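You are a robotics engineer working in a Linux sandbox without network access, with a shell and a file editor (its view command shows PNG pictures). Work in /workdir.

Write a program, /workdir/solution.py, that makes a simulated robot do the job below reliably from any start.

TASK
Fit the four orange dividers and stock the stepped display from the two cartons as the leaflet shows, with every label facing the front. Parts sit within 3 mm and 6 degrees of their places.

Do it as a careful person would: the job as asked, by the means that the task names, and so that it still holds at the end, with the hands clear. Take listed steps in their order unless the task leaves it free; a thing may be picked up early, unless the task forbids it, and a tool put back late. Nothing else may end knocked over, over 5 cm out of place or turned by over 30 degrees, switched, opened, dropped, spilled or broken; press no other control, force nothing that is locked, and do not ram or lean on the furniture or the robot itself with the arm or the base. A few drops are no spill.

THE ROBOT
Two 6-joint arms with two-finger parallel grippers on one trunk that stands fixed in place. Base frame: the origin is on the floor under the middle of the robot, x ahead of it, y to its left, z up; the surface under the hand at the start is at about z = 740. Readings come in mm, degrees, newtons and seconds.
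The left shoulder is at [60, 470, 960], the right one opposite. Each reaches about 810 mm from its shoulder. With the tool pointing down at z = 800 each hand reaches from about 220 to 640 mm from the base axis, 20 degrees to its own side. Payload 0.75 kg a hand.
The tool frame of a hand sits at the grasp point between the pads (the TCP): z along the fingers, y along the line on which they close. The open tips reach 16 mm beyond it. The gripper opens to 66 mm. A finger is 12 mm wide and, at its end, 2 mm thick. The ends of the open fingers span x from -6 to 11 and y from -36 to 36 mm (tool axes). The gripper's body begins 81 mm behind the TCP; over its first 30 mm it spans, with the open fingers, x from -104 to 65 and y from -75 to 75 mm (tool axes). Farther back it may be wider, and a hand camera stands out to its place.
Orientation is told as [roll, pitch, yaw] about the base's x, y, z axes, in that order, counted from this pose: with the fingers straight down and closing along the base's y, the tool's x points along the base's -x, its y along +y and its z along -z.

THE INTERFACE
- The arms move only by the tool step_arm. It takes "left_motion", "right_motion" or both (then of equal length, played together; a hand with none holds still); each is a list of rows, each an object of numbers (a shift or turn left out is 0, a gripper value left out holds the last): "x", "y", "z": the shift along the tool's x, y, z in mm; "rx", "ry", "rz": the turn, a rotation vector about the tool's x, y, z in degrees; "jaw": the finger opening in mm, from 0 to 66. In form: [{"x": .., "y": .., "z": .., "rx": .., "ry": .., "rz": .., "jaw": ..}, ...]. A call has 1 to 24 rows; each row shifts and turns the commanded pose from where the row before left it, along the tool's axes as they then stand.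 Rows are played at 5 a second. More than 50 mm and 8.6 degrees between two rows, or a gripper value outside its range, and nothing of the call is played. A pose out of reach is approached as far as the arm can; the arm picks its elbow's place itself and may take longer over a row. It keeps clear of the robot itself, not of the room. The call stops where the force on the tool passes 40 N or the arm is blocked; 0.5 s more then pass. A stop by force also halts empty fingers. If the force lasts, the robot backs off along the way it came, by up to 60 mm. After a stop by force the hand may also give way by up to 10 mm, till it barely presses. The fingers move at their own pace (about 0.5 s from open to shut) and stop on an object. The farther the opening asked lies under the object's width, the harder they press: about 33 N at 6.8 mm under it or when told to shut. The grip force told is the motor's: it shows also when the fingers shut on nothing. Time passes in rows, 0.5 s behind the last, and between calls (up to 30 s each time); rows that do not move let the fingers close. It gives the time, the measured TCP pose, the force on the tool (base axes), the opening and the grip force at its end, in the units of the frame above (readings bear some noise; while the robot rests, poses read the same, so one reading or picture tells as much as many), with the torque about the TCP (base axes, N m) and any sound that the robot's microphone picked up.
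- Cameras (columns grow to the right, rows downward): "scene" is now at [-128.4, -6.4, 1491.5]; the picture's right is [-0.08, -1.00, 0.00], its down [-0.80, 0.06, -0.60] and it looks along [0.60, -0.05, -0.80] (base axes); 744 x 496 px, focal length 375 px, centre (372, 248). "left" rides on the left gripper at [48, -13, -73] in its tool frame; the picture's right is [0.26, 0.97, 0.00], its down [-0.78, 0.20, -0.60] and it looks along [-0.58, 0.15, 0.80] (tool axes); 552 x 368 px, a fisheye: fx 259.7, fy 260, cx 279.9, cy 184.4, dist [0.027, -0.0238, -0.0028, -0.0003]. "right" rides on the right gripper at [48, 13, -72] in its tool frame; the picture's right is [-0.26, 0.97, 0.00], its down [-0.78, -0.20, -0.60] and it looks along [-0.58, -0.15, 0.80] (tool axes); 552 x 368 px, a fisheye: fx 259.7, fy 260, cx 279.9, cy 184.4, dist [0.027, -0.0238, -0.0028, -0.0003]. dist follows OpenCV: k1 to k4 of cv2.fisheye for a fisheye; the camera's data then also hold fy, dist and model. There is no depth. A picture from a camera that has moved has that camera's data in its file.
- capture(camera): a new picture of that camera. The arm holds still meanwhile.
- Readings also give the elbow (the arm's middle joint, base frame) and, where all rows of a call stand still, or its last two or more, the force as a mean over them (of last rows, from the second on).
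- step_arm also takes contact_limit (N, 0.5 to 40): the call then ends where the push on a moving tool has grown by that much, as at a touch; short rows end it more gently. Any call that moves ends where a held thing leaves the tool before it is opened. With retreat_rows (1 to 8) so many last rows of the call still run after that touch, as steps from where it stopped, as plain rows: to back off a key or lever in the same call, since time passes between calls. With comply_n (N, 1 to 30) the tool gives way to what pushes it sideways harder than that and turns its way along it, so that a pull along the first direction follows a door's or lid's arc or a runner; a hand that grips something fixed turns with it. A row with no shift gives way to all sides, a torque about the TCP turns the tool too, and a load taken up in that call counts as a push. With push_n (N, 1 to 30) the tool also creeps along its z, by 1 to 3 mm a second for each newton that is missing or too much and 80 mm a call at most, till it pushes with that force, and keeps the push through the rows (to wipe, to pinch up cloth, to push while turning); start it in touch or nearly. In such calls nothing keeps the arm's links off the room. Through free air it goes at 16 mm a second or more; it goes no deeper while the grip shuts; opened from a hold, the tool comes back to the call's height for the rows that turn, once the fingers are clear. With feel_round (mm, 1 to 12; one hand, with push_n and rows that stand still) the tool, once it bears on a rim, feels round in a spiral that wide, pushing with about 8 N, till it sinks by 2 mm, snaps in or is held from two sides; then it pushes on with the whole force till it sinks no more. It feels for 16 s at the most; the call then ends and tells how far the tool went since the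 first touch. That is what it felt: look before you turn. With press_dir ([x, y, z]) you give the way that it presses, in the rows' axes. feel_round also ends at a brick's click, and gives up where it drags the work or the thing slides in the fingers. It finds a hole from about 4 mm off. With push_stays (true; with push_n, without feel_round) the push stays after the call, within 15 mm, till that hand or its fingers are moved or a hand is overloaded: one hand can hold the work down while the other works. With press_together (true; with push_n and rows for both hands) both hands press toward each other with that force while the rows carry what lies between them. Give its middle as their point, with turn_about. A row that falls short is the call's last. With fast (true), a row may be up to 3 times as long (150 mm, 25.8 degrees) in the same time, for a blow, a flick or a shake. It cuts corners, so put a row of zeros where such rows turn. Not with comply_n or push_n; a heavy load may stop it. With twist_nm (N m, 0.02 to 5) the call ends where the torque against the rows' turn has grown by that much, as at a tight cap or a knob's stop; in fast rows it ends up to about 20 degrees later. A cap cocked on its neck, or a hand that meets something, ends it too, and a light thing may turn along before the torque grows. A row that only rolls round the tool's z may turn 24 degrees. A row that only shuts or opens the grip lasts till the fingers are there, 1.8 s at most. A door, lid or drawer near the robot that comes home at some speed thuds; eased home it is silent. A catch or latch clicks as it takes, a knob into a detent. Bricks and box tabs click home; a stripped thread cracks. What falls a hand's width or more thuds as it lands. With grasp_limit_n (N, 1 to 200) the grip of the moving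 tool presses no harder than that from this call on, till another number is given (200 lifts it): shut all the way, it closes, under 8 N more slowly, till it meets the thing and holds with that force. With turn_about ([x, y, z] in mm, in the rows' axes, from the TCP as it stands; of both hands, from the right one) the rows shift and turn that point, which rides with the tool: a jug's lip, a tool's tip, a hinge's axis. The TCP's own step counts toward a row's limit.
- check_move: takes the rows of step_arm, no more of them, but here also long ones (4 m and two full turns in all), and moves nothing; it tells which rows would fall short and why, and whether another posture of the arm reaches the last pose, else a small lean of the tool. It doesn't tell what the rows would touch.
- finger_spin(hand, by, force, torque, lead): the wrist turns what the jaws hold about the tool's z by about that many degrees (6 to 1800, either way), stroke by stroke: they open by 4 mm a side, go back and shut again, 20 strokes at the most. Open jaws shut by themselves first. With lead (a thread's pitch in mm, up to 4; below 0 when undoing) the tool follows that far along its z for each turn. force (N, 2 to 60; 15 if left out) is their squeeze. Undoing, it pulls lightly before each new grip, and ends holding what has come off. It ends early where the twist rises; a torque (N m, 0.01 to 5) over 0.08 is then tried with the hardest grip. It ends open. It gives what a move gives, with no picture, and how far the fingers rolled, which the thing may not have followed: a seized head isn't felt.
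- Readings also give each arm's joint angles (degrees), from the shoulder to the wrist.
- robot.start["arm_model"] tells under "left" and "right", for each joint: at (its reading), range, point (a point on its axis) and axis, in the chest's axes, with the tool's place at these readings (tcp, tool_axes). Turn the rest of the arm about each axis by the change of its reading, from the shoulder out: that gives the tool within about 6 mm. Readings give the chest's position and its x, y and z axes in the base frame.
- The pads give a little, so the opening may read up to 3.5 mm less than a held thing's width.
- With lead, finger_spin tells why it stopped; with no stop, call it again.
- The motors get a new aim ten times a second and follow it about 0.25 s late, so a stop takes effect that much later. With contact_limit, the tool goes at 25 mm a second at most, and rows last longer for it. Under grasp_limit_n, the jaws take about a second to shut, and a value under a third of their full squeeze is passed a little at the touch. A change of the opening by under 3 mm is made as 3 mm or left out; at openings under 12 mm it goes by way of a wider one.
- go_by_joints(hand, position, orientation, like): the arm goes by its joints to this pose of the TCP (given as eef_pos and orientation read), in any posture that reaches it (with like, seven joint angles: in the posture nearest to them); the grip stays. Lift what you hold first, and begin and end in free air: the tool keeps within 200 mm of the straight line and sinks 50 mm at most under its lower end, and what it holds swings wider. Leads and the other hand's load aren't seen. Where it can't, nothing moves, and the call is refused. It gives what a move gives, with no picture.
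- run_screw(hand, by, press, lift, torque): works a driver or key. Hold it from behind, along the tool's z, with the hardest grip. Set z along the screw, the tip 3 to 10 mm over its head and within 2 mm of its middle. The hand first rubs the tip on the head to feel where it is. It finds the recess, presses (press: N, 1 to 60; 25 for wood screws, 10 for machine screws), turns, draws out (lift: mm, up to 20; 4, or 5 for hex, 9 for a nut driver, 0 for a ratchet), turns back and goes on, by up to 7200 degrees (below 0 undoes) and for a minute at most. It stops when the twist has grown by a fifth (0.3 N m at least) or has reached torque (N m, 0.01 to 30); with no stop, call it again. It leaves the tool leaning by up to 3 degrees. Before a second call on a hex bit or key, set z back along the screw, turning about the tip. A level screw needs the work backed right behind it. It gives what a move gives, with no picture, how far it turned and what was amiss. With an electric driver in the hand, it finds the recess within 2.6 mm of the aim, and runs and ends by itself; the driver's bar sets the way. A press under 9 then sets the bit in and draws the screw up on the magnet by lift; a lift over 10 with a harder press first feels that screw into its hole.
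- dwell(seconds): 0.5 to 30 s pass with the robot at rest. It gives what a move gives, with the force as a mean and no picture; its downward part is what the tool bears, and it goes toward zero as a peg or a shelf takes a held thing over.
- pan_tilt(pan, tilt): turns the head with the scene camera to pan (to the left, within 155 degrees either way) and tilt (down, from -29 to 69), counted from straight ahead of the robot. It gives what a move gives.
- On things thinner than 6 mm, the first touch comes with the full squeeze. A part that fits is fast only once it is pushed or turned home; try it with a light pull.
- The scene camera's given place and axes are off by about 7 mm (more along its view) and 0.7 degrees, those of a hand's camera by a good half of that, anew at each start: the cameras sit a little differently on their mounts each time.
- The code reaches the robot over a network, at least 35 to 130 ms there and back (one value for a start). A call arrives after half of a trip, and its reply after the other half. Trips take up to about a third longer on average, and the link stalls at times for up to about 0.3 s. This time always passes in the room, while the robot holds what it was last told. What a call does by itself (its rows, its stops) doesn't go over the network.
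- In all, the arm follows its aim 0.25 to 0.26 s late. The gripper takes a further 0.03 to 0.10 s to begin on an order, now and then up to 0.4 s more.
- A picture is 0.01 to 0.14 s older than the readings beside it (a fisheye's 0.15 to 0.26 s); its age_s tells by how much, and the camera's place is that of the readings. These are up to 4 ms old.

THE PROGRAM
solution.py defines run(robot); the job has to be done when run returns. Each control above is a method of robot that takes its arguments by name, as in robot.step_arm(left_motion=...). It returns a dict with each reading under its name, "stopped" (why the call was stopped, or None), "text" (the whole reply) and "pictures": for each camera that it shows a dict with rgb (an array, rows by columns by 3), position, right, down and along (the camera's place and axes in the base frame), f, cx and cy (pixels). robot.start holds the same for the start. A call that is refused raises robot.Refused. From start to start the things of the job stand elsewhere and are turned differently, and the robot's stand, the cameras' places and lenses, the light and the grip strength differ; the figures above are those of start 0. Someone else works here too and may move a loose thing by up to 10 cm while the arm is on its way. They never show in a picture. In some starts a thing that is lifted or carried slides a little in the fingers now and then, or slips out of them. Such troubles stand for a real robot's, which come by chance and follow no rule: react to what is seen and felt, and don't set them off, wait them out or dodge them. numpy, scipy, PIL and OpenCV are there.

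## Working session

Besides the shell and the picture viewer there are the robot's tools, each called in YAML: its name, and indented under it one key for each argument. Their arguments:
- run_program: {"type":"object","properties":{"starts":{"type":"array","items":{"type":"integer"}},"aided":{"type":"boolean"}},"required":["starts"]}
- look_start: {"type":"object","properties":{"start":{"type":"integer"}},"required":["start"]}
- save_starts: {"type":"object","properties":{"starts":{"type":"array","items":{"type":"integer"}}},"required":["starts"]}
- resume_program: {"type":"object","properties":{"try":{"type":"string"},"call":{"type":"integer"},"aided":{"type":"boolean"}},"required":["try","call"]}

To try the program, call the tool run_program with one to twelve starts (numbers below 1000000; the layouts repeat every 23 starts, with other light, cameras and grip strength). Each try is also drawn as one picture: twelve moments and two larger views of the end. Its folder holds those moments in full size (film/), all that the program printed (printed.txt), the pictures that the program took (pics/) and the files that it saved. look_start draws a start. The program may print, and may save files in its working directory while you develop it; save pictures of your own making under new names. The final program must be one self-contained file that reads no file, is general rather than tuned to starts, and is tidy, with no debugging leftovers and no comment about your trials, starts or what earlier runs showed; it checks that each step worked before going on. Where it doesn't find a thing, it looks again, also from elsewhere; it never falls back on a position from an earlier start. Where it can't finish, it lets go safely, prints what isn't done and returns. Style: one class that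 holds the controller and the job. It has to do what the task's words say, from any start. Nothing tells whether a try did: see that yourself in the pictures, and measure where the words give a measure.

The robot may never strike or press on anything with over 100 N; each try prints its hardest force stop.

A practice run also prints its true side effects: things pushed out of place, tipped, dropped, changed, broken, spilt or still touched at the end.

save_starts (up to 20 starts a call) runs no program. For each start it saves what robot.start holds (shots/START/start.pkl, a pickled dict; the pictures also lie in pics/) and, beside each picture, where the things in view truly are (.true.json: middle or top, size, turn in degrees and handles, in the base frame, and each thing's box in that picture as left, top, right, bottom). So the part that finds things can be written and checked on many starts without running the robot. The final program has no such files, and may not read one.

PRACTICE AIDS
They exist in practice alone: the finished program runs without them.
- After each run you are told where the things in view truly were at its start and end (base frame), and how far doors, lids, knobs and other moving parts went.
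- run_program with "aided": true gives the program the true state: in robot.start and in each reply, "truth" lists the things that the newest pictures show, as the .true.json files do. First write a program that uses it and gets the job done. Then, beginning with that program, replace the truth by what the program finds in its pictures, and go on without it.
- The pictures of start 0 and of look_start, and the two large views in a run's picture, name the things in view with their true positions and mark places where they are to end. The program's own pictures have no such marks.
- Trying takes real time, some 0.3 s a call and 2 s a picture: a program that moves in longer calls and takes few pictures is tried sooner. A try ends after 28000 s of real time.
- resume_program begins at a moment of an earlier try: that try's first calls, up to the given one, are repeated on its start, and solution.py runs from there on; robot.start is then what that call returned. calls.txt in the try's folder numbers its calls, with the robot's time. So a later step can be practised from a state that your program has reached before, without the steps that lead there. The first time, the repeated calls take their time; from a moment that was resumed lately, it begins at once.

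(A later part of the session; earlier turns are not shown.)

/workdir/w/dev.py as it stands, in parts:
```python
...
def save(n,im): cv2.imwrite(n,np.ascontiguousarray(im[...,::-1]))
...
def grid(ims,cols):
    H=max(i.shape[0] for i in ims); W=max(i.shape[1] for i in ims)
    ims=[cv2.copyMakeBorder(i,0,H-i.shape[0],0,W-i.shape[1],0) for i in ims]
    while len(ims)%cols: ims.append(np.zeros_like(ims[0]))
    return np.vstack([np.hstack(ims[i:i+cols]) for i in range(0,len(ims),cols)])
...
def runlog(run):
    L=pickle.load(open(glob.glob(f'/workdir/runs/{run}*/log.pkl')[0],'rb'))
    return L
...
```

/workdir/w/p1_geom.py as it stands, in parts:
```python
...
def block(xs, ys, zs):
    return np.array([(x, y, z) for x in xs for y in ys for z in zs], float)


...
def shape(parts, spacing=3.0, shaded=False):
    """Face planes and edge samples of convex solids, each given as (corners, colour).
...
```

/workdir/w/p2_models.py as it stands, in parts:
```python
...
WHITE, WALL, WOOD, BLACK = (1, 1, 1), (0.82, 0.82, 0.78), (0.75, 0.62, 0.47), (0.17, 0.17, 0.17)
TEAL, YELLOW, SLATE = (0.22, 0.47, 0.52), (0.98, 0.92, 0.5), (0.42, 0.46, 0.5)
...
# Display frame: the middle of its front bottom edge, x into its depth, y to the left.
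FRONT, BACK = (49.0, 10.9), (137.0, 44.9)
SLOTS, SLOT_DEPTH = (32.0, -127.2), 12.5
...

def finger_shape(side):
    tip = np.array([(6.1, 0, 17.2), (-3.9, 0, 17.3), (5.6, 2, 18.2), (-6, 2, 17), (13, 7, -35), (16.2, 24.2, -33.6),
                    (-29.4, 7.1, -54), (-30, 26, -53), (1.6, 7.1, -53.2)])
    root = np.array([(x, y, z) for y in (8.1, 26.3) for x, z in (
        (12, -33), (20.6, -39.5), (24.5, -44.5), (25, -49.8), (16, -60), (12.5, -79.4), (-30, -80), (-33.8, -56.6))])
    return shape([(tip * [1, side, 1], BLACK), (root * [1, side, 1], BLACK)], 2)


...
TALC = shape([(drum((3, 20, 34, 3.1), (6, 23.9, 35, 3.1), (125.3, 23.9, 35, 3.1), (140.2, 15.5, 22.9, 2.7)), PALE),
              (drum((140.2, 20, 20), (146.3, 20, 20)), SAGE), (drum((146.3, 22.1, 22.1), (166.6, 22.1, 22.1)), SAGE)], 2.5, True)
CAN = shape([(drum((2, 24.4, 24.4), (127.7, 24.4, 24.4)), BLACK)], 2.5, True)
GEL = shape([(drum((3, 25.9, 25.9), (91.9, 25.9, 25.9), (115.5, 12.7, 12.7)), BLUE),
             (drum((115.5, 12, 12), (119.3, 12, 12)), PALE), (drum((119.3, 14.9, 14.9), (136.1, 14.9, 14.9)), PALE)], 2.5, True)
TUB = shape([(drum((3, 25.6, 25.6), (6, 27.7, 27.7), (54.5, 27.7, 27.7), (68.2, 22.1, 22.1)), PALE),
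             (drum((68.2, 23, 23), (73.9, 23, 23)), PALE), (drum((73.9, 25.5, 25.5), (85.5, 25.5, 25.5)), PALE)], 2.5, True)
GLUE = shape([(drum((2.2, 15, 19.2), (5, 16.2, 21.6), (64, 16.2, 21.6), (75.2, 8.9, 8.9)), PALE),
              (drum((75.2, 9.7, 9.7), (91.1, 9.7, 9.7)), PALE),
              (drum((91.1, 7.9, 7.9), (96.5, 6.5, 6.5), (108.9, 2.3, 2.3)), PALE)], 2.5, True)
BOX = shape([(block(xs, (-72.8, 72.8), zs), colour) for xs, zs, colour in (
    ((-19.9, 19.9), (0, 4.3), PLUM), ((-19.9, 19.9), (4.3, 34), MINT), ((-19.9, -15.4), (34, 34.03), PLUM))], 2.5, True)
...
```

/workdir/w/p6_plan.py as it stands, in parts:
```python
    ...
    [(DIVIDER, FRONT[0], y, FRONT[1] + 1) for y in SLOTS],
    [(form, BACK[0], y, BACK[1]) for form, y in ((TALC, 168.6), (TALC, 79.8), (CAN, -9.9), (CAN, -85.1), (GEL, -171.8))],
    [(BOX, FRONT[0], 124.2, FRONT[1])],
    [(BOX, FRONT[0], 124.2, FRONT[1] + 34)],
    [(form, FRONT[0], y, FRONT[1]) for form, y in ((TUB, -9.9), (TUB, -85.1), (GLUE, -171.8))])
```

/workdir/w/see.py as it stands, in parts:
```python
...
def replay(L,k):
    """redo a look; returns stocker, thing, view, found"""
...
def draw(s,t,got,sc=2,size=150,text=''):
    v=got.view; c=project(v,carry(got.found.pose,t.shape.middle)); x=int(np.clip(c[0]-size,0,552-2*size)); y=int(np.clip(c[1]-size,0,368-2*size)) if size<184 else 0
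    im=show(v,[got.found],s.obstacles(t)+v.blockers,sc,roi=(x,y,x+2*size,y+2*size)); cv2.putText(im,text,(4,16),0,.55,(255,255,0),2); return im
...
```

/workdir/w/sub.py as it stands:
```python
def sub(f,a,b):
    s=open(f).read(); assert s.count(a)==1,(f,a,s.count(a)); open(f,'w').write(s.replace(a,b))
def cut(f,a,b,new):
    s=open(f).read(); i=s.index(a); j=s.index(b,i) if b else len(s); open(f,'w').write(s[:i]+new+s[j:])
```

```bash
cd /workdir/runs; grep -h "OFF" 013_start0/printed.txt 014_start0/printed.txt | cut -c1-170; cd ../w; export OMP_NUM_THREADS=1 OPENBLAS_NUM_THREADS=1; python3 - <<'E'
from dev import *
for r in('013','014'):
    L=runlog(r); tr={}
    for k,a,rep in L['log']:
        for t in rep.get('truth') or []:
            if 505<t['centre'][0]<700 and abs(t['centre'][1])<215: tr[t['name'],round(t['centre'][0]/20),round(t['centre'][1]/20),round(t['centre'][2]/20)]=t
    for t in tr.values(): print(r,t['name'],t['centre'],t['yaw'],t['tilt'],t['foot_top_z'],t.get('size'))
E
```

```text
   #76 look divider False m 0.22 l 0.00 true-est [ 0.4 -2.3 -0.4] yaw -0.4 tilt 1 z0 786 OFF [ 1.5 -0.1  0.   0.2]
   #98 look divider False m 0.26 l 0.00 true-est [ 0.7 -1.   0.3] yaw 0.2 tilt 0 z0 786 OFF [ 0.8 -0.6  0.  -0. ]
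   #119 look divider True m 0.41 l 0.00 true-est [ 1.3 -1.4 -0.3] yaw 0.7 tilt 0 z0 752 OFF [ 0.7 -1.  -0.2 -0.9]
   #139 look divider False m 0.26 l 0.00 true-est [-0.2 -1.1 -0.5] yaw 0.1 tilt 0 z0 752 OFF [ 1.7  0.2  0.  -0. ]
   #184 look can True m 0.42 l 0.77 true-est [ 1.8 -0.8  0.1] yaw 0.5 tilt 0 z0 786 OFF [-1.  -0.8  0.5  0.3]
   #206 look talc True m 0.49 l 0.08 true-est [ 2.  -2.3  1.4] yaw -0.3 tilt 0 z0 786 OFF [-0.8 -0.1 -0.2  1.1]
   #233 look can True m 0.46 l 0.29 true-est [-0.7 -0.3  1. ] yaw -3.7 tilt 0 z0 786 OFF [ 0.3 -0.2 -0.3  3.5]
   #257 look gel True m 0.37 l 0.87 true-est [ 2.6  0.3 -0.3] yaw -1.1 tilt 0 z0 786 OFF [-1.3 -0.2  0.7 -0.1]
   #284 look talc False m 0.12 l 0.01 true-est [-9.3  4.1  1. ] yaw 0.5 tilt 0 z0 786 OFF [ 0.9 -0.3  0.   0.2]
    self.glide(hand, backed(tool, grasp, 0.6 * STAND_OFF), stride=7)
   #280 look talc True m 0.46 l 0.60 true-est [ 3.6 -2.5  1.4] yaw -0.3 tilt 0 z0 786 OFF [-3.   1.3 -0.2  0.1]
   #282 look talc True m 0.49 l 0.89 true-est [ 3.4 -1.8  1.3] yaw -0.2 tilt 0 z0 786 OFF [-2.9  0.5 -0.1  0. ]
   #284 look talc True m 0.48 l 0.73 true-est [ 3.4 -2.   1.3] yaw -0.3 tilt 0 z0 786 OFF [-2.9  0.8 -0.1  0.1]
   #320 look talc True m 0.51 l 0.50 true-est [ 3.1 -2.1  1.4] yaw -0.7 tilt 0 z0 786 OFF [-3.5  1.8 -0.2  0.5]
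   #323 look talc True m 0.46 l 0.90 true-est [ 3.1 -1.7  1.2] yaw -0.5 tilt 0 z0 786 OFF [-3.6  1.4 -0.   0.3]
   #326 look talc True m 0.49 l 0.62 true-est [ 3.2 -2.1  1.3] yaw -0.6 tilt 0 z0 786 OFF [-3.7  1.8 -0.1  0.4]
   #352 look talc True m 0.46 l 0.58 true-est [ 2.4 -1.6  1.3] yaw -0.3 tilt 0 z0 786 OFF [ 0.2  0.3 -0.1  0.2]
   #354 look talc True m 0.46 l 0.89 true-est [ 2.7 -1.7  1.2] yaw -0.4 tilt 0 z0 786 OFF [-0.2  0.4 -0.   0.2]
   #379 look toothpaste True m 0.56 l 0.96 true-est [ 2.4 -1.1  0.7] yaw 0.1 tilt 0 z0 752 OFF [-0.2  1.6 -0.3 -0.2]
   #382 look toothpaste True m 0.66 l 0.93 true-est [ 2.4 -1.3  0.8] yaw 0.2 tilt 0 z0 752 OFF [-0.2  1.7 -0.3 -0.4]
   #420 look toothpaste True m 0.48 l 0.87 true-est [ 2.9  1.  -0.1] yaw -0.5 tilt 0 z0 785 OFF [ 1.3  0.4 -0.5  0.4]
   #423 look toothpaste True m 0.76 l 0.94 true-est [ 2.4 -1.   0.1] yaw -0.3 tilt 0 z0 785 OFF [ 1.9  2.4 -0.6  0.2]
   #426 look toothpaste True m 0.58 l 0.95 true-est [ 2.5 -1.1  0.3] yaw -0.4 tilt 0 z0 785 OFF [ 1.8  2.6 -0.8  0.3]
   #443 look toothpaste True m 0.54 l 0.95 true-est [ 3.  -1.2  0. ] yaw -0.3 tilt 0 z0 785 OFF [-0.8  0.7 -0.6  0.1]
   #446 look toothpaste True m 0.66 l 0.93 true-est [ 2.4 -1.1  0.1] yaw -0.2 tilt 0 z0 785 OFF [-0.2  0.6 -0.6 -0. ]
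   #470 look tub True m 0.57 l 0.84 true-est [ 2.4 -1.4  0.8] yaw 0.5 tilt 0 z0 752 OFF [ 0.4 -0.  -0.   0.4]
   #473 look tub True m 0.56 l 0.81 true-est [ 2.4 -1.5  0.8] yaw 0.5 tilt 0 z0 752 OFF [ 0.4  0.  -0.   0.3]
   #496 look tub True m 0.48 l 0.70 true-est [ 1.5 -1.2  0.9] yaw -0.6 tilt 0 z0 752 OFF [ 0.1 -2.  -0.2  0.5]
   #499 look tub True m 0.53 l 0.81 true-est [ 1.6 -1.   0.9] yaw -0.5 tilt 0 z0 752 OFF [-0.  -2.2 -0.2  0.3]
   #502 look tub True m 0.46 l 0.43 true-est [ 1.7 -1.2  0.9] yaw -1.3 tilt 0 z0 752 OFF [-0.  -2.  -0.2  1.1]
   #519 look tub True m 0.45 l 0.44 true-est [ 2.4 -0.9  0.8] yaw -0.4 tilt 0 z0 752 OFF [ 0.2  1.7 -0.1 -0.8]
   #522 look tub False m 0.19 l 0.61 true-est [3.  1.6 0.8] yaw 5.3 tilt 0 z0 752 OFF [ 0.2  1.7 -0.1 -0.8]
   #525 look tub False m 0.21 l 0.42 true-est [ 1.7 -0.1  0.8] yaw 8.7 tilt 0 z0 752 OFF [ 0.2  1.7 -0.1 -0.8]
   #528 look tub True m 0.55 l 0.83 true-est [ 2.4 -0.8  0.8] yaw -0.0 tilt 0 z0 752 OFF [ 0.2  1.6 -0.1 -1.2]
013 shelf divider [648.0, 32.0, 838.0] -90.0 0 [813.0, 862.0] [4.0, 68.0, 48.0]
013 shelf divider [649.0, 32.0, 819.0] -90.0 1 [794.0, 843.0] [4.0, 68.0, 48.0]
013 shelf divider [649.0, 31.0, 810.0] -90.0 1 [786.0, 834.0] [4.0, 68.0, 48.0]
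013 shelf divider [649.0, -124.0, 836.0] -90.0 1 [812.0, 860.0] [4.0, 68.0, 48.0]
013 shelf divider [649.0, -128.0, 814.0] -90.0 1 [790.0, 839.0] [4.0, 68.0, 48.0]
013 shelf divider [649.0, -127.0, 810.0] -90.0 0 [786.0, 834.0] [4.0, 68.0, 48.0]
013 shelf divider [557.0, 32.0, 815.0] -90.0 1 [790.0, 840.0] [4.0, 68.0, 48.0]
013 shelf divider [559.0, 32.0, 795.0] -90.0 0 [771.0, 820.0] [4.0, 68.0, 48.0]
013 shelf divider [561.0, 31.0, 776.0] -90.0 0 [752.0, 800.0] [4.0, 68.0, 48.0]
013 shelf divider [557.0, -125.0, 815.0] -90.0 1 [791.0, 840.0] [4.0, 68.0, 48.0]
013 shelf divider [561.0, -126.0, 796.0] -89.0 0 [772.0, 820.0] [4.0, 68.0, 48.0]
013 shelf divider [561.0, -127.0, 776.0] -90.0 1 [752.0, 800.0] [4.0, 68.0, 48.0]
013 body spray can [640.0, -17.0, 935.0] -88.0 1 [871.0, 1000.0] [49.0, 49.0, 128.0]
013 body spray can [644.0, -11.0, 887.0] -88.0 1 [822.0, 951.0] [49.0, 49.0, 128.0]
013 body spray can [652.0, -6.0, 868.0] -88.0 1 [804.0, 933.0] [49.0, 49.0, 128.0]
013 body spray can [650.0, -10.0, 851.0] -89.0 1 [786.0, 915.0] [49.0, 49.0, 128.0]
013 body spray can [648.0, -10.0, 850.0] -89.0 0 [786.0, 914.0] [49.0, 49.0, 128.0]
013 body spray can [648.0, -12.0, 850.0] -89.0 0 [786.0, 914.0] [49.0, 49.0, 128.0]
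013 baby talc bottle [636.0, 91.0, 954.0] -90.0 1 [869.0, 1039.0] [70.0, 48.0, 168.0]
013 baby talc bottle [647.0, 82.0, 909.0] -90.0 1 [824.0, 994.0] [70.0, 48.0, 168.0]
013 baby talc bottle [648.0, 79.0, 870.0] -89.0 0 [786.0, 954.0] [70.0, 48.0, 168.0]
013 body spray can [636.0, -99.0, 990.0] -89.0 0 [926.0, 1054.0] [49.0, 49.0, 128.0]
013 body spray can [650.0, -87.0, 892.0] -89.0 1 [827.0, 956.0] [49.0, 49.0, 128.0]
013 body spray can [649.0, -82.0, 851.0] -89.0 1 [786.0, 915.0] [49.0, 49.0, 128.0]
013 body spray can [647.0, -84.0, 850.0] -90.0 0 [786.0, 914.0] [49.0, 49.0, 128.0]
013 blue gel bottle [651.0, -172.0, 897.0] -90.0 1 [828.0, 966.0] [52.0, 52.0, 137.0]
013 blue gel bottle [650.0, -171.0, 855.0] -91.0 0 [786.0, 923.0] [52.0, 52.0, 137.0]
013 blue gel bottle [651.0, -170.0, 854.0] -91.0 0 [786.0, 923.0] [52.0, 52.0, 137.0]
013 blue gel bottle [649.0, -170.0, 854.0] -91.0 0 [786.0, 923.0] [52.0, 52.0, 137.0]
013 baby talc bottle [650.0, 168.0, 914.0] -90.0 0 [830.0, 998.0] [70.0, 48.0, 168.0]
013 baby talc bottle [641.0, 169.0, 872.0] -90.0 3 [785.0, 958.0] [70.0, 48.0, 168.0]
013 baby talc bottle [638.0, 173.0, 870.0] -90.0 0 [786.0, 954.0] [70.0, 48.0, 168.0]
014 shelf divider [561.0, 31.0, 776.0] -90.0 0 [752.0, 800.0] [4.0, 68.0, 48.0]
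014 shelf divider [649.0, 31.0, 810.0] -90.0 1 [786.0, 834.0] [4.0, 68.0, 48.0]
014 shelf divider [649.0, -127.0, 810.0] -90.0 0 [786.0, 834.0] [4.0, 68.0, 48.0]
014 shelf divider [561.0, -127.0, 776.0] -90.0 1 [752.0, 800.0] [4.0, 68.0, 48.0]
014 baby talc bottle [648.0, 79.0, 870.0] -89.0 0 [786.0, 954.0] [70.0, 48.0, 168.0]
014 body spray can [647.0, -84.0, 850.0] -90.0 0 [786.0, 914.0] [49.0, 49.0, 128.0]
014 body spray can [648.0, -10.0, 850.0] -89.0 0 [786.0, 914.0] [49.0, 49.0, 128.0]
014 blue gel bottle [649.0, -170.0, 854.0] -91.0 0 [786.0, 923.0] [52.0, 52.0, 137.0]
014 baby talc bottle [650.0, 169.0, 914.0] -90.0 0 [830.0, 998.0] [70.0, 48.0, 168.0]
014 baby talc bottle [649.0, 169.0, 870.0] -90.0 0 [786.0, 954.0] [70.0, 48.0, 168.0]
014 baby talc bottle [649.0, 171.0, 905.0] -90.0 1 [820.0, 990.0] [70.0, 48.0, 168.0]
014 baby talc bottle [647.0, 170.0, 906.0] -90.0 2 [821.0, 991.0] [70.0, 48.0, 168.0]
014 baby talc bottle [651.0, 171.0, 871.0] -89.0 3 [786.0, 957.0] [70.0, 48.0, 168.0]
014 baby talc bottle [647.0, 171.0, 870.0] -89.0 1 [786.0, 955.0] [70.0, 48.0, 168.0]
014 baby talc bottle [652.0, 168.0, 871.0] -90.0 2 [786.0, 956.0] [70.0, 48.0, 168.0]
014 mint toothpaste box [557.0, 125.0, 813.0] -90.0 1 [795.0, 830.0] [146.0, 40.0, 34.0]
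014 mint toothpaste box [561.0, 126.0, 771.0] -90.0 1 [754.0, 788.0] [146.0, 40.0, 34.0]
014 mint toothpaste box [562.0, 126.0, 769.0] -90.0 0 [752.0, 785.0] [146.0, 40.0, 34.0]
014 mint toothpaste box [560.0, 128.0, 842.0] -90.0 1 [825.0, 859.0] [146.0, 40.0, 34.0]
014 mint toothpaste box [561.0, 125.0, 802.0] -90.0 0 [785.0, 819.0] [146.0, 40.0, 34.0]
014 cotton swab tub [549.0, -30.0, 990.0] -91.0 1 [946.0, 1034.0] [55.0, 55.0, 86.0]
014 cotton swab tub [564.0, -12.0, 840.0] -91.0 1 [796.0, 884.0] [55.0, 55.0, 86.0]
014 cotton swab tub [562.0, -10.0, 795.0] -89.0 0 [752.0, 838.0] [55.0, 55.0, 86.0]
014 cotton swab tub [562.0, -85.0, 930.0] -90.0 1 [886.0, 973.0] [55.0, 55.0, 86.0]
014 cotton swab tub [561.0, -87.0, 838.0] -91.0 1 [795.0, 882.0] [55.0, 55.0, 86.0]
014 cotton swab tub [562.0, -83.0, 795.0] -91.0 0 [752.0, 838.0] [55.0, 55.0, 86.0]
```

View /workdir/start0/pics/000_scene.png

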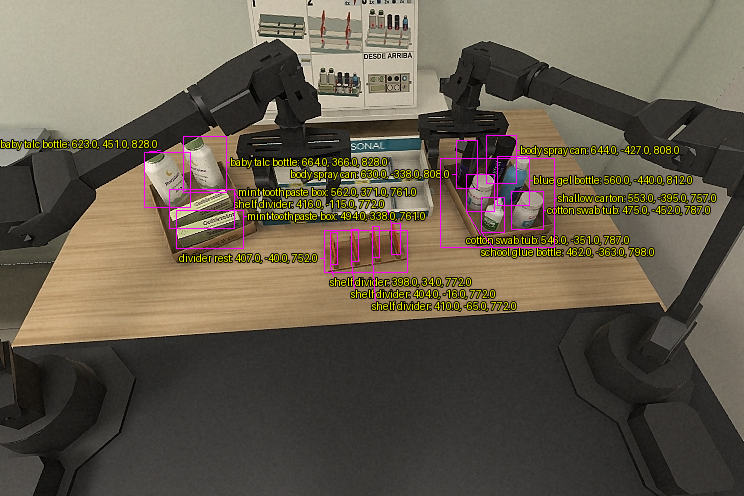

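```bash
cd /workdir/w; export OMP_NUM_THREADS=1 OPENBLAS_NUM_THREADS=1; cp p2_models.py old_p2_models.txt; python3 - <<'E'
from sub import *
cut('p2_models.py','FRONT, BACK = ','def finger_shape','''FRONT, BACK = (48.6, 10.9), (136.2, 44.7)
SLOTS, SLOT_DEPTH = (31.7, -126.3), 12.5


def display_shape():
    inner = (-212.8, 212.8)
    parts = [(block(xs, inner, (0, top)), WHITE) for xs, top in (
        ((0, 9.3), 24.4), ((9.3, 87.6), FRONT[1]), ((87.6, 97), 58.2),
        ((97, 175.1), BACK[1]), ((175.1, 184.7), 118.1))]
    for ys in ((212.8, 222.3), (-222.3, -212.8)):
        parts += [(block((0, 87.6), ys, (0, 38.5)), WHITE), (block((87.6, 184.7), ys, (0, 72.5)), WHITE)]
    for x, low, high, inset in ((0, -0.8, 24.4, 2.6), (87.6, 45, 58.2, 0.9), (175.1, 77.6, 118.1, 0)):
        parts.append((block((x - 0.05, x), inner, (low, high)), TEAL))
        for y in (123.4, -46.8, -170.4) if inset else ():
            parts.append((block((x - 0.1, x - 0.05), (y - 19.1, y + 19.1), (low + inset, high - inset)), YELLOW))
    for y in SLOTS:
        for (x, floor), top in ((FRONT, 24), (BACK, 58.1)):
            parts.append((block((x - 38.6, x + 38.6), (y - 6.45, y + 6.45), (floor, top)), SLATE))
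            parts.append((block((x - 35.8, x + 35.8), (y - 3.9, y + 3.9), (top, top + 0.03)), BLACK))
    return shape(parts, 4)


''')
sub('p6_plan.py','((TALC, 168.6), (TALC, 79.8), (CAN, -9.9), (CAN, -85.1), (GEL, -171.8))','((TALC, 167.4), (TALC, 79.2), (CAN, -9.8), (CAN, -84.5), (GEL, -170.6))')
sub('p6_plan.py','[(BOX, FRONT[0], 124.2, FRONT[1])]','[(BOX, FRONT[0], 123.3, FRONT[1])]')
sub('p6_plan.py','[(BOX, FRONT[0], 124.2, FRONT[1] + 34)]','[(BOX, FRONT[0], 123.3, FRONT[1] + 34)]')
sub('p6_plan.py','((TUB, -9.9), (TUB, -85.1), (GLUE, -171.8))','((TUB, -9.8), (TUB, -84.5), (GLUE, -170.6))')
E
(python3 km.py "[([],.993),(['lat'],.993),(['link'],.993),(['lat','link'],.993),(['lat','link','btilt','gain'],.993),(['base'],.993,True),(['base','btilt'],.993,True),(['base','btilt','link','lat'],.993,True),([],.993,True)]" > o.txt 2>&1 &) ; ./mk.sh rec.py e6.py
```

```text
1476 ../solution.py
```

run_program:
  starts: [3,7,16,22]
  aided: true

```text
start 3: the program ran to its end; ended at 171 s after 84 calls; force stops 0; side effects: none; picture: runs/016_start3/film.png
truly, at the start (base frame, mm): shelf divider middle [388.0, -100.0, 772.0], turned -77.0 degrees; shelf divider middle [399.0, -149.0, 772.0], turned -77.0 degrees; shelf divider middle [411.0, -198.0, 772.0], turned -77.0 degrees; shelf divider middle [423.0, -246.0, 772.0], turned -77.0 degrees; baby talc bottle middle [564.0, 376.0, 828.0], turned -34.0 degrees; baby talc bottle middle [599.0, 287.0, 828.0], turned -119.0 degrees; body spray can middle [652.0, -447.0, 808.0], turned -24.0 degrees; body spray can middle [661.0, -537.0, 808.0], turned -129.0 degrees; blue gel bottle middle [577.0, -546.0, 812.0], turned -14.0 degrees; mint toothpaste box middle [497.0, 301.0, 761.0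], turned -65.0 degrees; mint toothpaste box middle [427.0, 274.0, 761.0], turned -74.0 degrees; cotton swab tub middle [567.0, -456.0, 787.0], turned -149.0 degrees; cotton swab tub middle [492.0, -555.0, 787.0], turned -44.0 degrees; school glue bottle middle [483.0, -465.0, 798.0], turned -139.0 degrees; divider rest middle [405.0, -173.0, 752.0], turned -77.0 degrees; shallow carton middle [506.0, 305.0, 757.0], turned -69.0 degrees
truly, at the end (base frame, mm): shelf divider middle [649.0, -69.0, 810.0], turned -90.0 degrees; shelf divider middle [400.0, -148.0, 772.0], turned -77.0 degrees; shelf divider middle [411.0, -197.0, 772.0], turned -77.0 degrees; shelf divider middle [422.0, -246.0, 772.0], turned -77.0 degrees; baby talc bottle middle [564.0, 376.0, 828.0], turned -34.0 degrees; baby talc bottle middle [599.0, 287.0, 828.0], turned -119.0 degrees; body spray can middle [652.0, -447.0, 808.0], turned -24.0 degrees; body spray can middle [661.0, -537.0, 808.0], turned -129.0 degrees; blue gel bottle middle [577.0, -546.0, 812.0], turned -14.0 degrees; mint toothpaste box middle [497.0, 301.0, 761.0], turned -65.0 degrees; mint toothpaste box middle [427.0, 274.0, 761.0], turned -74.0 degrees; cotton swab tub middle [567.0, -456.0, 787.0], turned -149.0 degrees; cotton swab tub middle [492.0, -555.0, 787.0], turned -44.0 degrees; school glue bottle middle [483.0, -465.0, 798.0], turned -139.0 degrees; divider rest middle [405.0, -173.0, 752.0], turned -77.0 degrees; leaflet middle [884.0, -100.0, 1013.0], turned -90.0 degrees
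display 0.7477722061032036 [502.62 -85.43 740.  ]
15
errors [ 13.77 -12.76   0.13  -0.6   -1.25   0.53  -0.41   4.31  -0.78   2.29   0.04  -0.02   0.27  -4.27  -3.67  -0.81  -0.41  -0.67  -0.34   0.47   1.15  -0.9   -1.4   -0.16  -0.27  -0.06   0.04  -0.01
  -3.2   -1.96   0.47  -0.06  -0.86   0.3 ]
   #57 look divider True m 0.51 l 0.00 true-est [ 1.5 -1.4  0.3] yaw 0.0 tilt 0 z0 748 
#57 leg divider right pitch 53 az -0 [-18.   0.  37.] to [653. -67. 786.] True 3.1 t 109
   #60 look divider True m 0.48 l 0.00 true-est [ 1.6 -1.9  0.3] yaw 0.5 tilt 0 z0 748 
     reach [ 2.3  2.  -0.2]
     reach [1.6 0.8 0.6]
      skew [-0.   0.1  0. ]   #65 held jaw 2.9 m 0.28 moved [ 0.5  0.6  1.5  1.1 -0.   0.5] lean 0.3 true-est [ 0.7 -1.7  1.6] yaw 1.6 tilt 0 z0 748
   #70 held jaw 2.9 m 0.35 moved [-0.2  0.5  0.8  0.4 -0.3  0.5] lean 0.3 true-est [ 0.4 -0.8  0.5] yaw 1.5 tilt 0 z0 807
     hop [ -1.1  -1.6 -11.8] [-0.4  0.6  0.1]
     hop [ 3.  -0.5 -9.5] [-0.2  0.3  0.1]
     seat [ 2.  -2.6 -9.2]
   #77 look divider False m 0.05 l 0.00 true-est [-1.7 -4.8  0.2] yaw -1.4 tilt 5 z0 786 OFF [-2.   2.6  0.   0.4]
   #80 look divider False m 0.02 l 0.00 true-est [-2.1 -4.1  0.2] yaw -6.8 tilt 5 z0 786 OFF [-2.   2.6  0.   0.4]
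   #82 look divider False m 0.01 l 0.00 true-est [-1.8 -4.6  0.2] yaw 1.2 tilt 5 z0 786 OFF [-2.   2.6  0.   0.4]
   #84 look divider False m 0.07 l 0.00 true-est [-1.8 -4.   0.2] yaw -5.7 tilt 5 z0 786 OFF [-2.   2.6  0.   0.4]
TROUBLE the divider is not where it was
Traceback (most recent call last):
  File "solution.py", line 1445, in session
    try: body(r, s)
         ~~~~^^^^^^
  File "solution.py", line 1469, in body
    try: s.fill(p)
         ~~~~~~^^^
  File "solution.py", line 1436, in fill
    def fill(s, place): s.mark(); return super().fill(place)
                                         ~~~~~~~~~~~~^^^^^^^
  File "solution.py", line 1356, in fill
    self.inspect(thing, 7)
    ~~~~~~~~~~~~^^^^^^^^^^
  File "solution.py", line 1138, in inspect
    raise Trouble(f'the {thing.shape.name} is not where it was')
<run_path>.Trouble: the divider is not where it was
calls 84 time 149

start 7: the program ran to its end; ended at 141 s after 62 calls; force stops 0; side effects: none; picture: runs/016_start7/film.png
truly, at the start (base frame, mm): shelf divider middle [436.0, 34.0, 772.0], turned -88.0 degrees; shelf divider middle [438.0, -16.0, 772.0], turned -88.0 degrees; shelf divider middle [440.0, -66.0, 772.0], turned -88.0 degrees; shelf divider middle [441.0, -116.0, 772.0], turned -88.0 degrees; baby talc bottle middle [749.0, 438.0, 828.0], turned -48.0 degrees; baby talc bottle middle [762.0, 344.0, 828.0], turned -133.0 degrees; body spray can middle [634.0, -344.0, 808.0], turned -44.0 degrees; body spray can middle [613.0, -432.0, 808.0], turned -149.0 degrees; blue gel bottle middle [530.0, -411.0, 812.0], turned -34.0 degrees; mint toothpaste box middle [666.0, 382.0, 761.0], turned -79.0 degrees; mint toothpaste box middle [591.0, 372.0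, 761.0], turned -88.0 degrees; cotton swab tub middle [552.0, -324.0, 787.0], turned -169.0 degrees; cotton swab tub middle [448.0, -391.0, 787.0], turned -64.0 degrees; school glue bottle middle [469.0, -304.0, 798.0], turned -159.0 degrees; divider rest middle [439.0, -41.0, 752.0], turned -88.0 degrees; shallow carton middle [541.0, -368.0, 757.0], turned -104.0 degrees
truly, at the end (base frame, mm): shelf divider middle [436.0, 34.0, 772.0], turned -88.0 degrees; shelf divider middle [438.0, -16.0, 772.0], turned -88.0 degrees; shelf divider middle [440.0, -66.0, 772.0], turned -88.0 degrees; shelf divider middle [441.0, -116.0, 772.0], turned -88.0 degrees; baby talc bottle middle [749.0, 438.0, 828.0], turned -48.0 degrees; baby talc bottle middle [762.0, 344.0, 828.0], turned -133.0 degrees; body spray can middle [634.0, -344.0, 808.0], turned -44.0 degrees; body spray can middle [613.0, -432.0, 808.0], turned -149.0 degrees; blue gel bottle middle [530.0, -411.0, 812.0], turned -34.0 degrees; mint toothpaste box middle [666.0, 382.0, 761.0], turned -79.0 degrees; mint toothpaste box middle [591.0, 372.0, 761.0], turned -88.0 degrees; cotton swab tub middle [552.0, -324.0, 787.0], turned -169.0 degrees; cotton swab tub middle [448.0, -391.0, 787.0], turned -64.0 degrees; school glue bottle middle [469.0, -304.0, 798.0], turned -159.0 degrees; divider rest middle [439.0, -41.0, 752.0], turned -88.0 degrees; shallow carton middle [541.0, -368.0, 757.0], turned -104.0 degrees
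display 0.7213861156216772 [509.83  -5.49 740.  ]
15
errors [ 1.82  6.83  1.52  0.92  0.65  0.34 -0.46 -0.83  1.03  1.88 -0.03  0.16  0.23  2.22 -1.36  0.31  0.31  0.07  0.12 -1.01  0.64 -0.91  2.67  1.17 -2.55 -0.04  0.15  0.32 -6.04  1.91  3.65  0.01 -0.22
  0.12]
   #58 look divider True m 0.50 l 0.00 true-est [ 1.2 -2.4  0.3] yaw -0.3 tilt 0 z0 748 
#58 leg divider left pitch 60 az 0 [-30.   0.  37.] to [648.  33. 787.] True 2.8 t 116
   #62 look divider False m 0.30 l 0.00 true-est [ 1.1 -1.7  0.3] yaw -2.9 tilt 0 z0 748 
TROUBLE the divider is not where it was
Traceback (most recent call last):
  File "solution.py", line 1445, in session
    try: body(r, s)
         ~~~~^^^^^^
  File "solution.py", line 1469, in body
    try: s.fill(p)
         ~~~~~~^^^
  File "solution.py", line 1436, in fill
    def fill(s, place): s.mark(); return super().fill(place)
                                         ~~~~~~~~~~~~^^^^^^^
  File "solution.py", line 1352, in fill
    self.pick(leg.hand, leg.thing, leg.grasp)
    ~~~~~~~~~^^^^^^^^^^^^^^^^^^^^^^^^^^^^^^^^
  File "solution.py", line 1437, in pick
    def pick(s, *a): s.mark(); return super().pick(*a)
                                      ~~~~~~~~~~~~^^^^
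  File "solution.py", line 1218, in pick
    raise Trouble(f'the {form.name} is not where it was')
<run_path>.Trouble: the divider is not where it was
calls 62 time 124

start 16: the program ran to its end; ended at 161 s after 78 calls; force stops 0; side effects: none; picture: runs/016_start16/film.png
truly, at the start (base frame, mm): shelf divider middle [364.0, 127.0, 772.0], turned -61.0 degrees; shelf divider middle [388.0, 83.0, 772.0], turned -61.0 degrees; shelf divider middle [413.0, 40.0, 772.0], turned -61.0 degrees; shelf divider middle [437.0, -4.0, 772.0], turned -61.0 degrees; baby talc bottle middle [740.0, 545.0, 828.0], turned -48.0 degrees; baby talc bottle middle [752.0, 451.0, 828.0], turned -133.0 degrees; body spray can middle [639.0, -255.0, 808.0], turned -37.0 degrees; body spray can middle [628.0, -344.0, 808.0], turned -142.0 degrees; blue gel bottle middle [544.0, -334.0, 812.0], turned -27.0 degrees; mint toothpaste box middle [657.0, 489.0, 761.0], turned -79.0 degrees; mint toothpaste box middle [582.0, 479.0, 761.0], turned -88.0 degrees; cotton swab tub middle [555.0, -245.0, 787.0], turned -162.0 degrees; cotton swab tub middle [460.0, -324.0, 787.0], turned -57.0 degrees; school glue bottle middle [470.0, -235.0, 798.0], turned -152.0 degrees; divider rest middle [401.0, 62.0, 752.0], turned -61.0 degrees; shallow carton middle [549.0, -290.0, 757.0], turned -97.0 degrees
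truly, at the end (base frame, mm): shelf divider middle [365.0, 127.0, 772.0], turned -61.0 degrees; shelf divider middle [389.0, 83.0, 772.0], turned -61.0 degrees; shelf divider middle [649.0, -27.0, 810.0], turned -90.0 degrees; shelf divider middle [437.0, -4.0, 772.0], turned -61.0 degrees; baby talc bottle middle [740.0, 545.0, 828.0], turned -48.0 degrees; baby talc bottle middle [752.0, 451.0, 828.0], turned -133.0 degrees; body spray can middle [639.0, -255.0, 808.0], turned -37.0 degrees; body spray can middle [628.0, -344.0, 808.0], turned -142.0 degrees; blue gel bottle middle [544.0, -334.0, 812.0], turned -27.0 degrees; mint toothpaste box middle [657.0, 489.0, 761.0], turned -79.0 degrees; mint toothpaste box middle [582.0, 479.0, 761.0], turned -88.0 degrees; cotton swab tub middle [555.0, -245.0, 787.0], turned -162.0 degrees; cotton swab tub middle [460.0, -324.0, 787.0], turned -57.0 degrees; school glue bottle middle [470.0, -235.0, 798.0], turned -152.0 degrees; divider rest middle [401.0, 61.0, 752.0], turned -61.0 degrees; shallow carton middle [549.0, -290.0, 757.0], turned -97.0 degrees
display 0.7021045419343761 [503.57 107.24 740.  ]
14
errors [ 9.86 -8.37  1.28  0.31  0.41  0.71 -0.99 -1.11  0.6   3.79 -0.05  0.16  0.27 -2.39  0.66  5.33 -0.09  0.35  0.01 -0.33  0.42 -0.43 -0.05  0.94 -0.75 -0.    0.01  0.34 -1.58  2.35  4.07 -0.17  0.05
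  0.04]
   #59 look divider True m 0.61 l 0.00 true-est [ 0.2  1.6 -0.1] yaw 0.0 tilt 0 z0 748 
#59 leg divider right pitch 60 az -0 [-30.   0.  37.] to [650. -28. 787.] True 3.9 t 113
   #63 look divider True m 0.45 l 0.00 true-est [ 1.2 -0.4 -0.1] yaw 0.6 tilt 0 z0 748 
     reach [1.  1.1 0.4]
      skew [-0.   0.3 -0. ]   #67 held jaw 2.8 m 0.24 moved [ 0.2  0.2  0.7 -0.2 -0.   0.7] lean 0.7 true-est [ 0.6 -0.4  0.4] yaw 0.8 tilt 0 z0 748
   #72 held jaw 2.8 m 0.49 moved [-0.5  0.4  0.5  0.7  0.3 -0.7] lean 0.2 true-est [-0.   2.   0.8] yaw 0.1 tilt 1 z0 817
     hop [-0.7  0.6 -6.9] [ 0.2 -0.2  0.1]
     seat [-0.6  0.7  1.6]
   #78 look divider False m 0.26 l 0.00 true-est [-1.1  1.5 -0.9] yaw 0.4 tilt 1 z0 786 OFF [ 0.6 -0.7  0.  -0.2]
TROUBLE the divider is not where it was
Traceback (most recent call last):
  File "solution.py", line 1445, in session
    try: body(r, s)
         ~~~~^^^^^^
  File "solution.py", line 1469, in body
    try: s.fill(p)
         ~~~~~~^^^
  File "solution.py", line 1436, in fill
    def fill(s, place): s.mark(); return super().fill(place)
                                         ~~~~~~~~~~~~^^^^^^^
  File "solution.py", line 1356, in fill
    self.inspect(thing, 7)
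    ~~~~~~~~~~~~^^^^^^^^^^
  File "solution.py", line 1138, in inspect
    raise Trouble(f'the {thing.shape.name} is not where it was')
<run_path>.Trouble: the divider is not where it was
calls 78 time 143

start 22: the program ran to its end; ended at 160 s after 78 calls; force stops 0; side effects: none; picture: runs/016_start22/film.png
truly, at the start (base frame, mm): shelf divider middle [433.0, 136.0, 772.0], turned -90.0 degrees; shelf divider middle [433.0, 86.0, 772.0], turned -90.0 degrees; shelf divider middle [434.0, 36.0, 772.0], turned -90.0 degrees; shelf divider middle [434.0, -14.0, 772.0], turned -90.0 degrees; baby talc bottle middle [767.0, 436.0, 828.0], turned -60.0 degrees; baby talc bottle middle [758.0, 342.0, 828.0], turned -145.0 degrees; body spray can middle [641.0, -370.0, 808.0], turned -49.0 degrees; body spray can middle [611.0, -455.0, 808.0], turned -154.0 degrees; blue gel bottle middle [531.0, -427.0, 812.0], turned -39.0 degrees; mint toothpaste box middle [673.0, 400.0, 761.0], turned -91.0 degrees; mint toothpaste box middle [599.0, 406.0, 761.0], turned -100.0 degrees; cotton swab tub middle [561.0, -342.0, 787.0], turned -174.0 degrees; cotton swab tub middle [451.0, -398.0, 787.0], turned -69.0 degrees; school glue bottle middle [481.0, -313.0, 798.0], turned -164.0 degrees; divider rest middle [434.0, 61.0, 752.0], turned -90.0 degrees
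truly, at the end (base frame, mm): shelf divider middle [433.0, 136.0, 772.0], turned -90.0 degrees; shelf divider middle [649.0, 32.0, 810.0], turned -90.0 degrees; shelf divider middle [434.0, 36.0, 772.0], turned -90.0 degrees; shelf divider middle [434.0, -14.0, 772.0], turned -90.0 degrees; baby talc bottle middle [767.0, 436.0, 828.0], turned -60.0 degrees; baby talc bottle middle [758.0, 342.0, 828.0], turned -145.0 degrees; body spray can middle [641.0, -370.0, 808.0], turned -49.0 degrees; body spray can middle [611.0, -455.0, 808.0], turned -154.0 degrees; blue gel bottle middle [531.0, -427.0, 812.0], turned -39.0 degrees; mint toothpaste box middle [673.0, 400.0, 761.0], turned -91.0 degrees; mint toothpaste box middle [599.0, 406.0, 761.0], turned -100.0 degrees; cotton swab tub middle [561.0, -342.0, 787.0], turned -174.0 degrees; cotton swab tub middle [451.0, -398.0, 787.0], turned -69.0 degrees; school glue bottle middle [481.0, -313.0, 798.0], turned -164.0 degrees; divider rest middle [434.0, 61.0, 752.0], turned -90.0 degrees; leaflet middle [884.0, 0.0, 1013.0], turned -90.0 degrees
display 0.6937886840494414 [507.59   7.47 740.  ]
15
errors [ 3.72 -8.99  1.09 -0.38  0.62  0.69 -0.98 -1.77  1.09 -0.12 -0.06  0.18  0.12 -1.93 -4.46  0.33  0.06  0.23  0.11  0.2   0.96 -0.97 -1.37  1.56 -0.53 -0.04  0.09  0.37 -8.41  2.39  4.19 -0.15  0.04
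 -0.06]
   #58 look divider True m 0.52 l 0.00 true-est [0.5 2.1 0.1] yaw -0.0 tilt 0 z0 748 
#58 leg divider left pitch 60 az 0 [-30.   0.  37.] to [647.  30. 787.] True 3.2 t 116
   #61 look divider True m 0.53 l 0.00 true-est [0.6 2.1 1. ] yaw -0.5 tilt 0 z0 748 
     reach [ 1.9  1.6 -0.1]
     reach [ 0.1 -0.2 -0.8]
      skew [ 0.   0.1 -0. ]   #66 held jaw 2.9 m 0.30 moved [-0.2 -0.2  0.3 -0.2 -0.  -0.2] lean 0.0 true-est [1.2 1.1 1. ] yaw -0.8 tilt 0 z0 748
   #71 held jaw 2.9 m 0.56 moved [-0.5 -0.1  0.1 -0.  -0.3  0.1] lean 0.2 true-est [ 1.4  1.  -1. ] yaw 0.0 tilt 0 z0 812
     hop [ -1.9   0.3 -10.8] [ 0.   0.2 -0. ]
     hop [ 0.  -1.5 -6.6] [-0.  -0.1 -0.2]
     seat [-1.4 -0.6  0.5]
   #78 look divider True m 0.41 l 0.00 true-est [0.2 1.  0.3] yaw 0.2 tilt 1 z0 786 OFF [ 1.3  0.7 -1.1 -0.3]
TROUBLE the divider is not where it was
Traceback (most recent call last):
  File "solution.py", line 1445, in session
    try: body(r, s)
         ~~~~^^^^^^
  File "solution.py", line 1469, in body
    try: s.fill(p)
         ~~~~~~^^^
  File "solution.py", line 1436, in fill
    def fill(s, place): s.mark(); return super().fill(place)
                                         ~~~~~~~~~~~~^^^^^^^
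  File "solution.py", line 1356, in fill
    self.inspect(thing, 7)
    ~~~~~~~~~~~~^^^^^^^^^^
  File "solution.py", line 1138, in inspect
    raise Trouble(f'the {thing.shape.name} is not where it was')
<run_path>.Trouble: the divider is not where it was
calls 78 time 146
```

```bash
cd /workdir/w; export OMP_NUM_THREADS=1 OPENBLAS_NUM_THREADS=1; cat o.txt; cat > t.py <<'E'
from see import *
ims=[]
for run,want in (('016_start3',(70,77,80,82)),('016_start7',(58,62)),('016_start16',(72,78)),('016_start22',(78,))):
    L=runlog(run)
    for k in L['looks']:
        if k['n'] in want:
            s,t,got=replay(L,k); f=got.found; ims.append(draw(s,t,got,240/90,90,'%s %d %s m%.2f'%(run[9:],k['n'],k['kind'],f.match)))
save('a.png',grid(ims,3))
E
python3 t.py
```

```text
[] 0.993 False chi 103.3 fing 14.7 prior 18.3 obs 5.8 Dx [515.5 561.9 515.9 512.  517.3 522.1]
['lat'] 0.993 False chi 56.2 fing 10.7 prior 24.7 obs 5.5 Dx [515.3 562.3 515.6 511.1 516.5 522.3]
['link'] 0.993 False chi 76.0 fing 9.1 prior 20.3 obs 6.5 Dx [516.1 565.6 517.8 511.4 517.1 523.6]
['lat', 'link'] 0.993 False chi 48.0 fing 8.3 prior 24.6 obs 5.8 Dx [515.6 563.6 516.6 511.1 516.4 523.2]
['lat', 'link', 'btilt', 'gain'] 0.993 False chi 27.4 fing 7.5 prior 22.7 obs 6.4 Dx [516.  565.1 517.4 510.8 515.8 524.4]
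['base'] 0.993 True chi 80.3 fing 22.0 prior 31.2 obs 1.1 Dx [512.9 562.5 512.6 512.5 514.7 512.9]
['base', 'btilt'] 0.993 True chi 50.1 fing 18.0 prior 32.8 obs 0.8 Dx [512.6 561.9 512.1 512.1 513.3 512.7]
['base', 'btilt', 'link', 'lat'] 0.993 True chi 35.8 fing 12.5 prior 31.5 obs 0.8 Dx [512.7 561.9 512.3 512.1 513.3 512.9]
[] 0.993 True chi 182.0 fing 37.8 prior 17.9 obs 1.8 Dx [513.  560.1 512.1 512.1 515.1 515.7]
```

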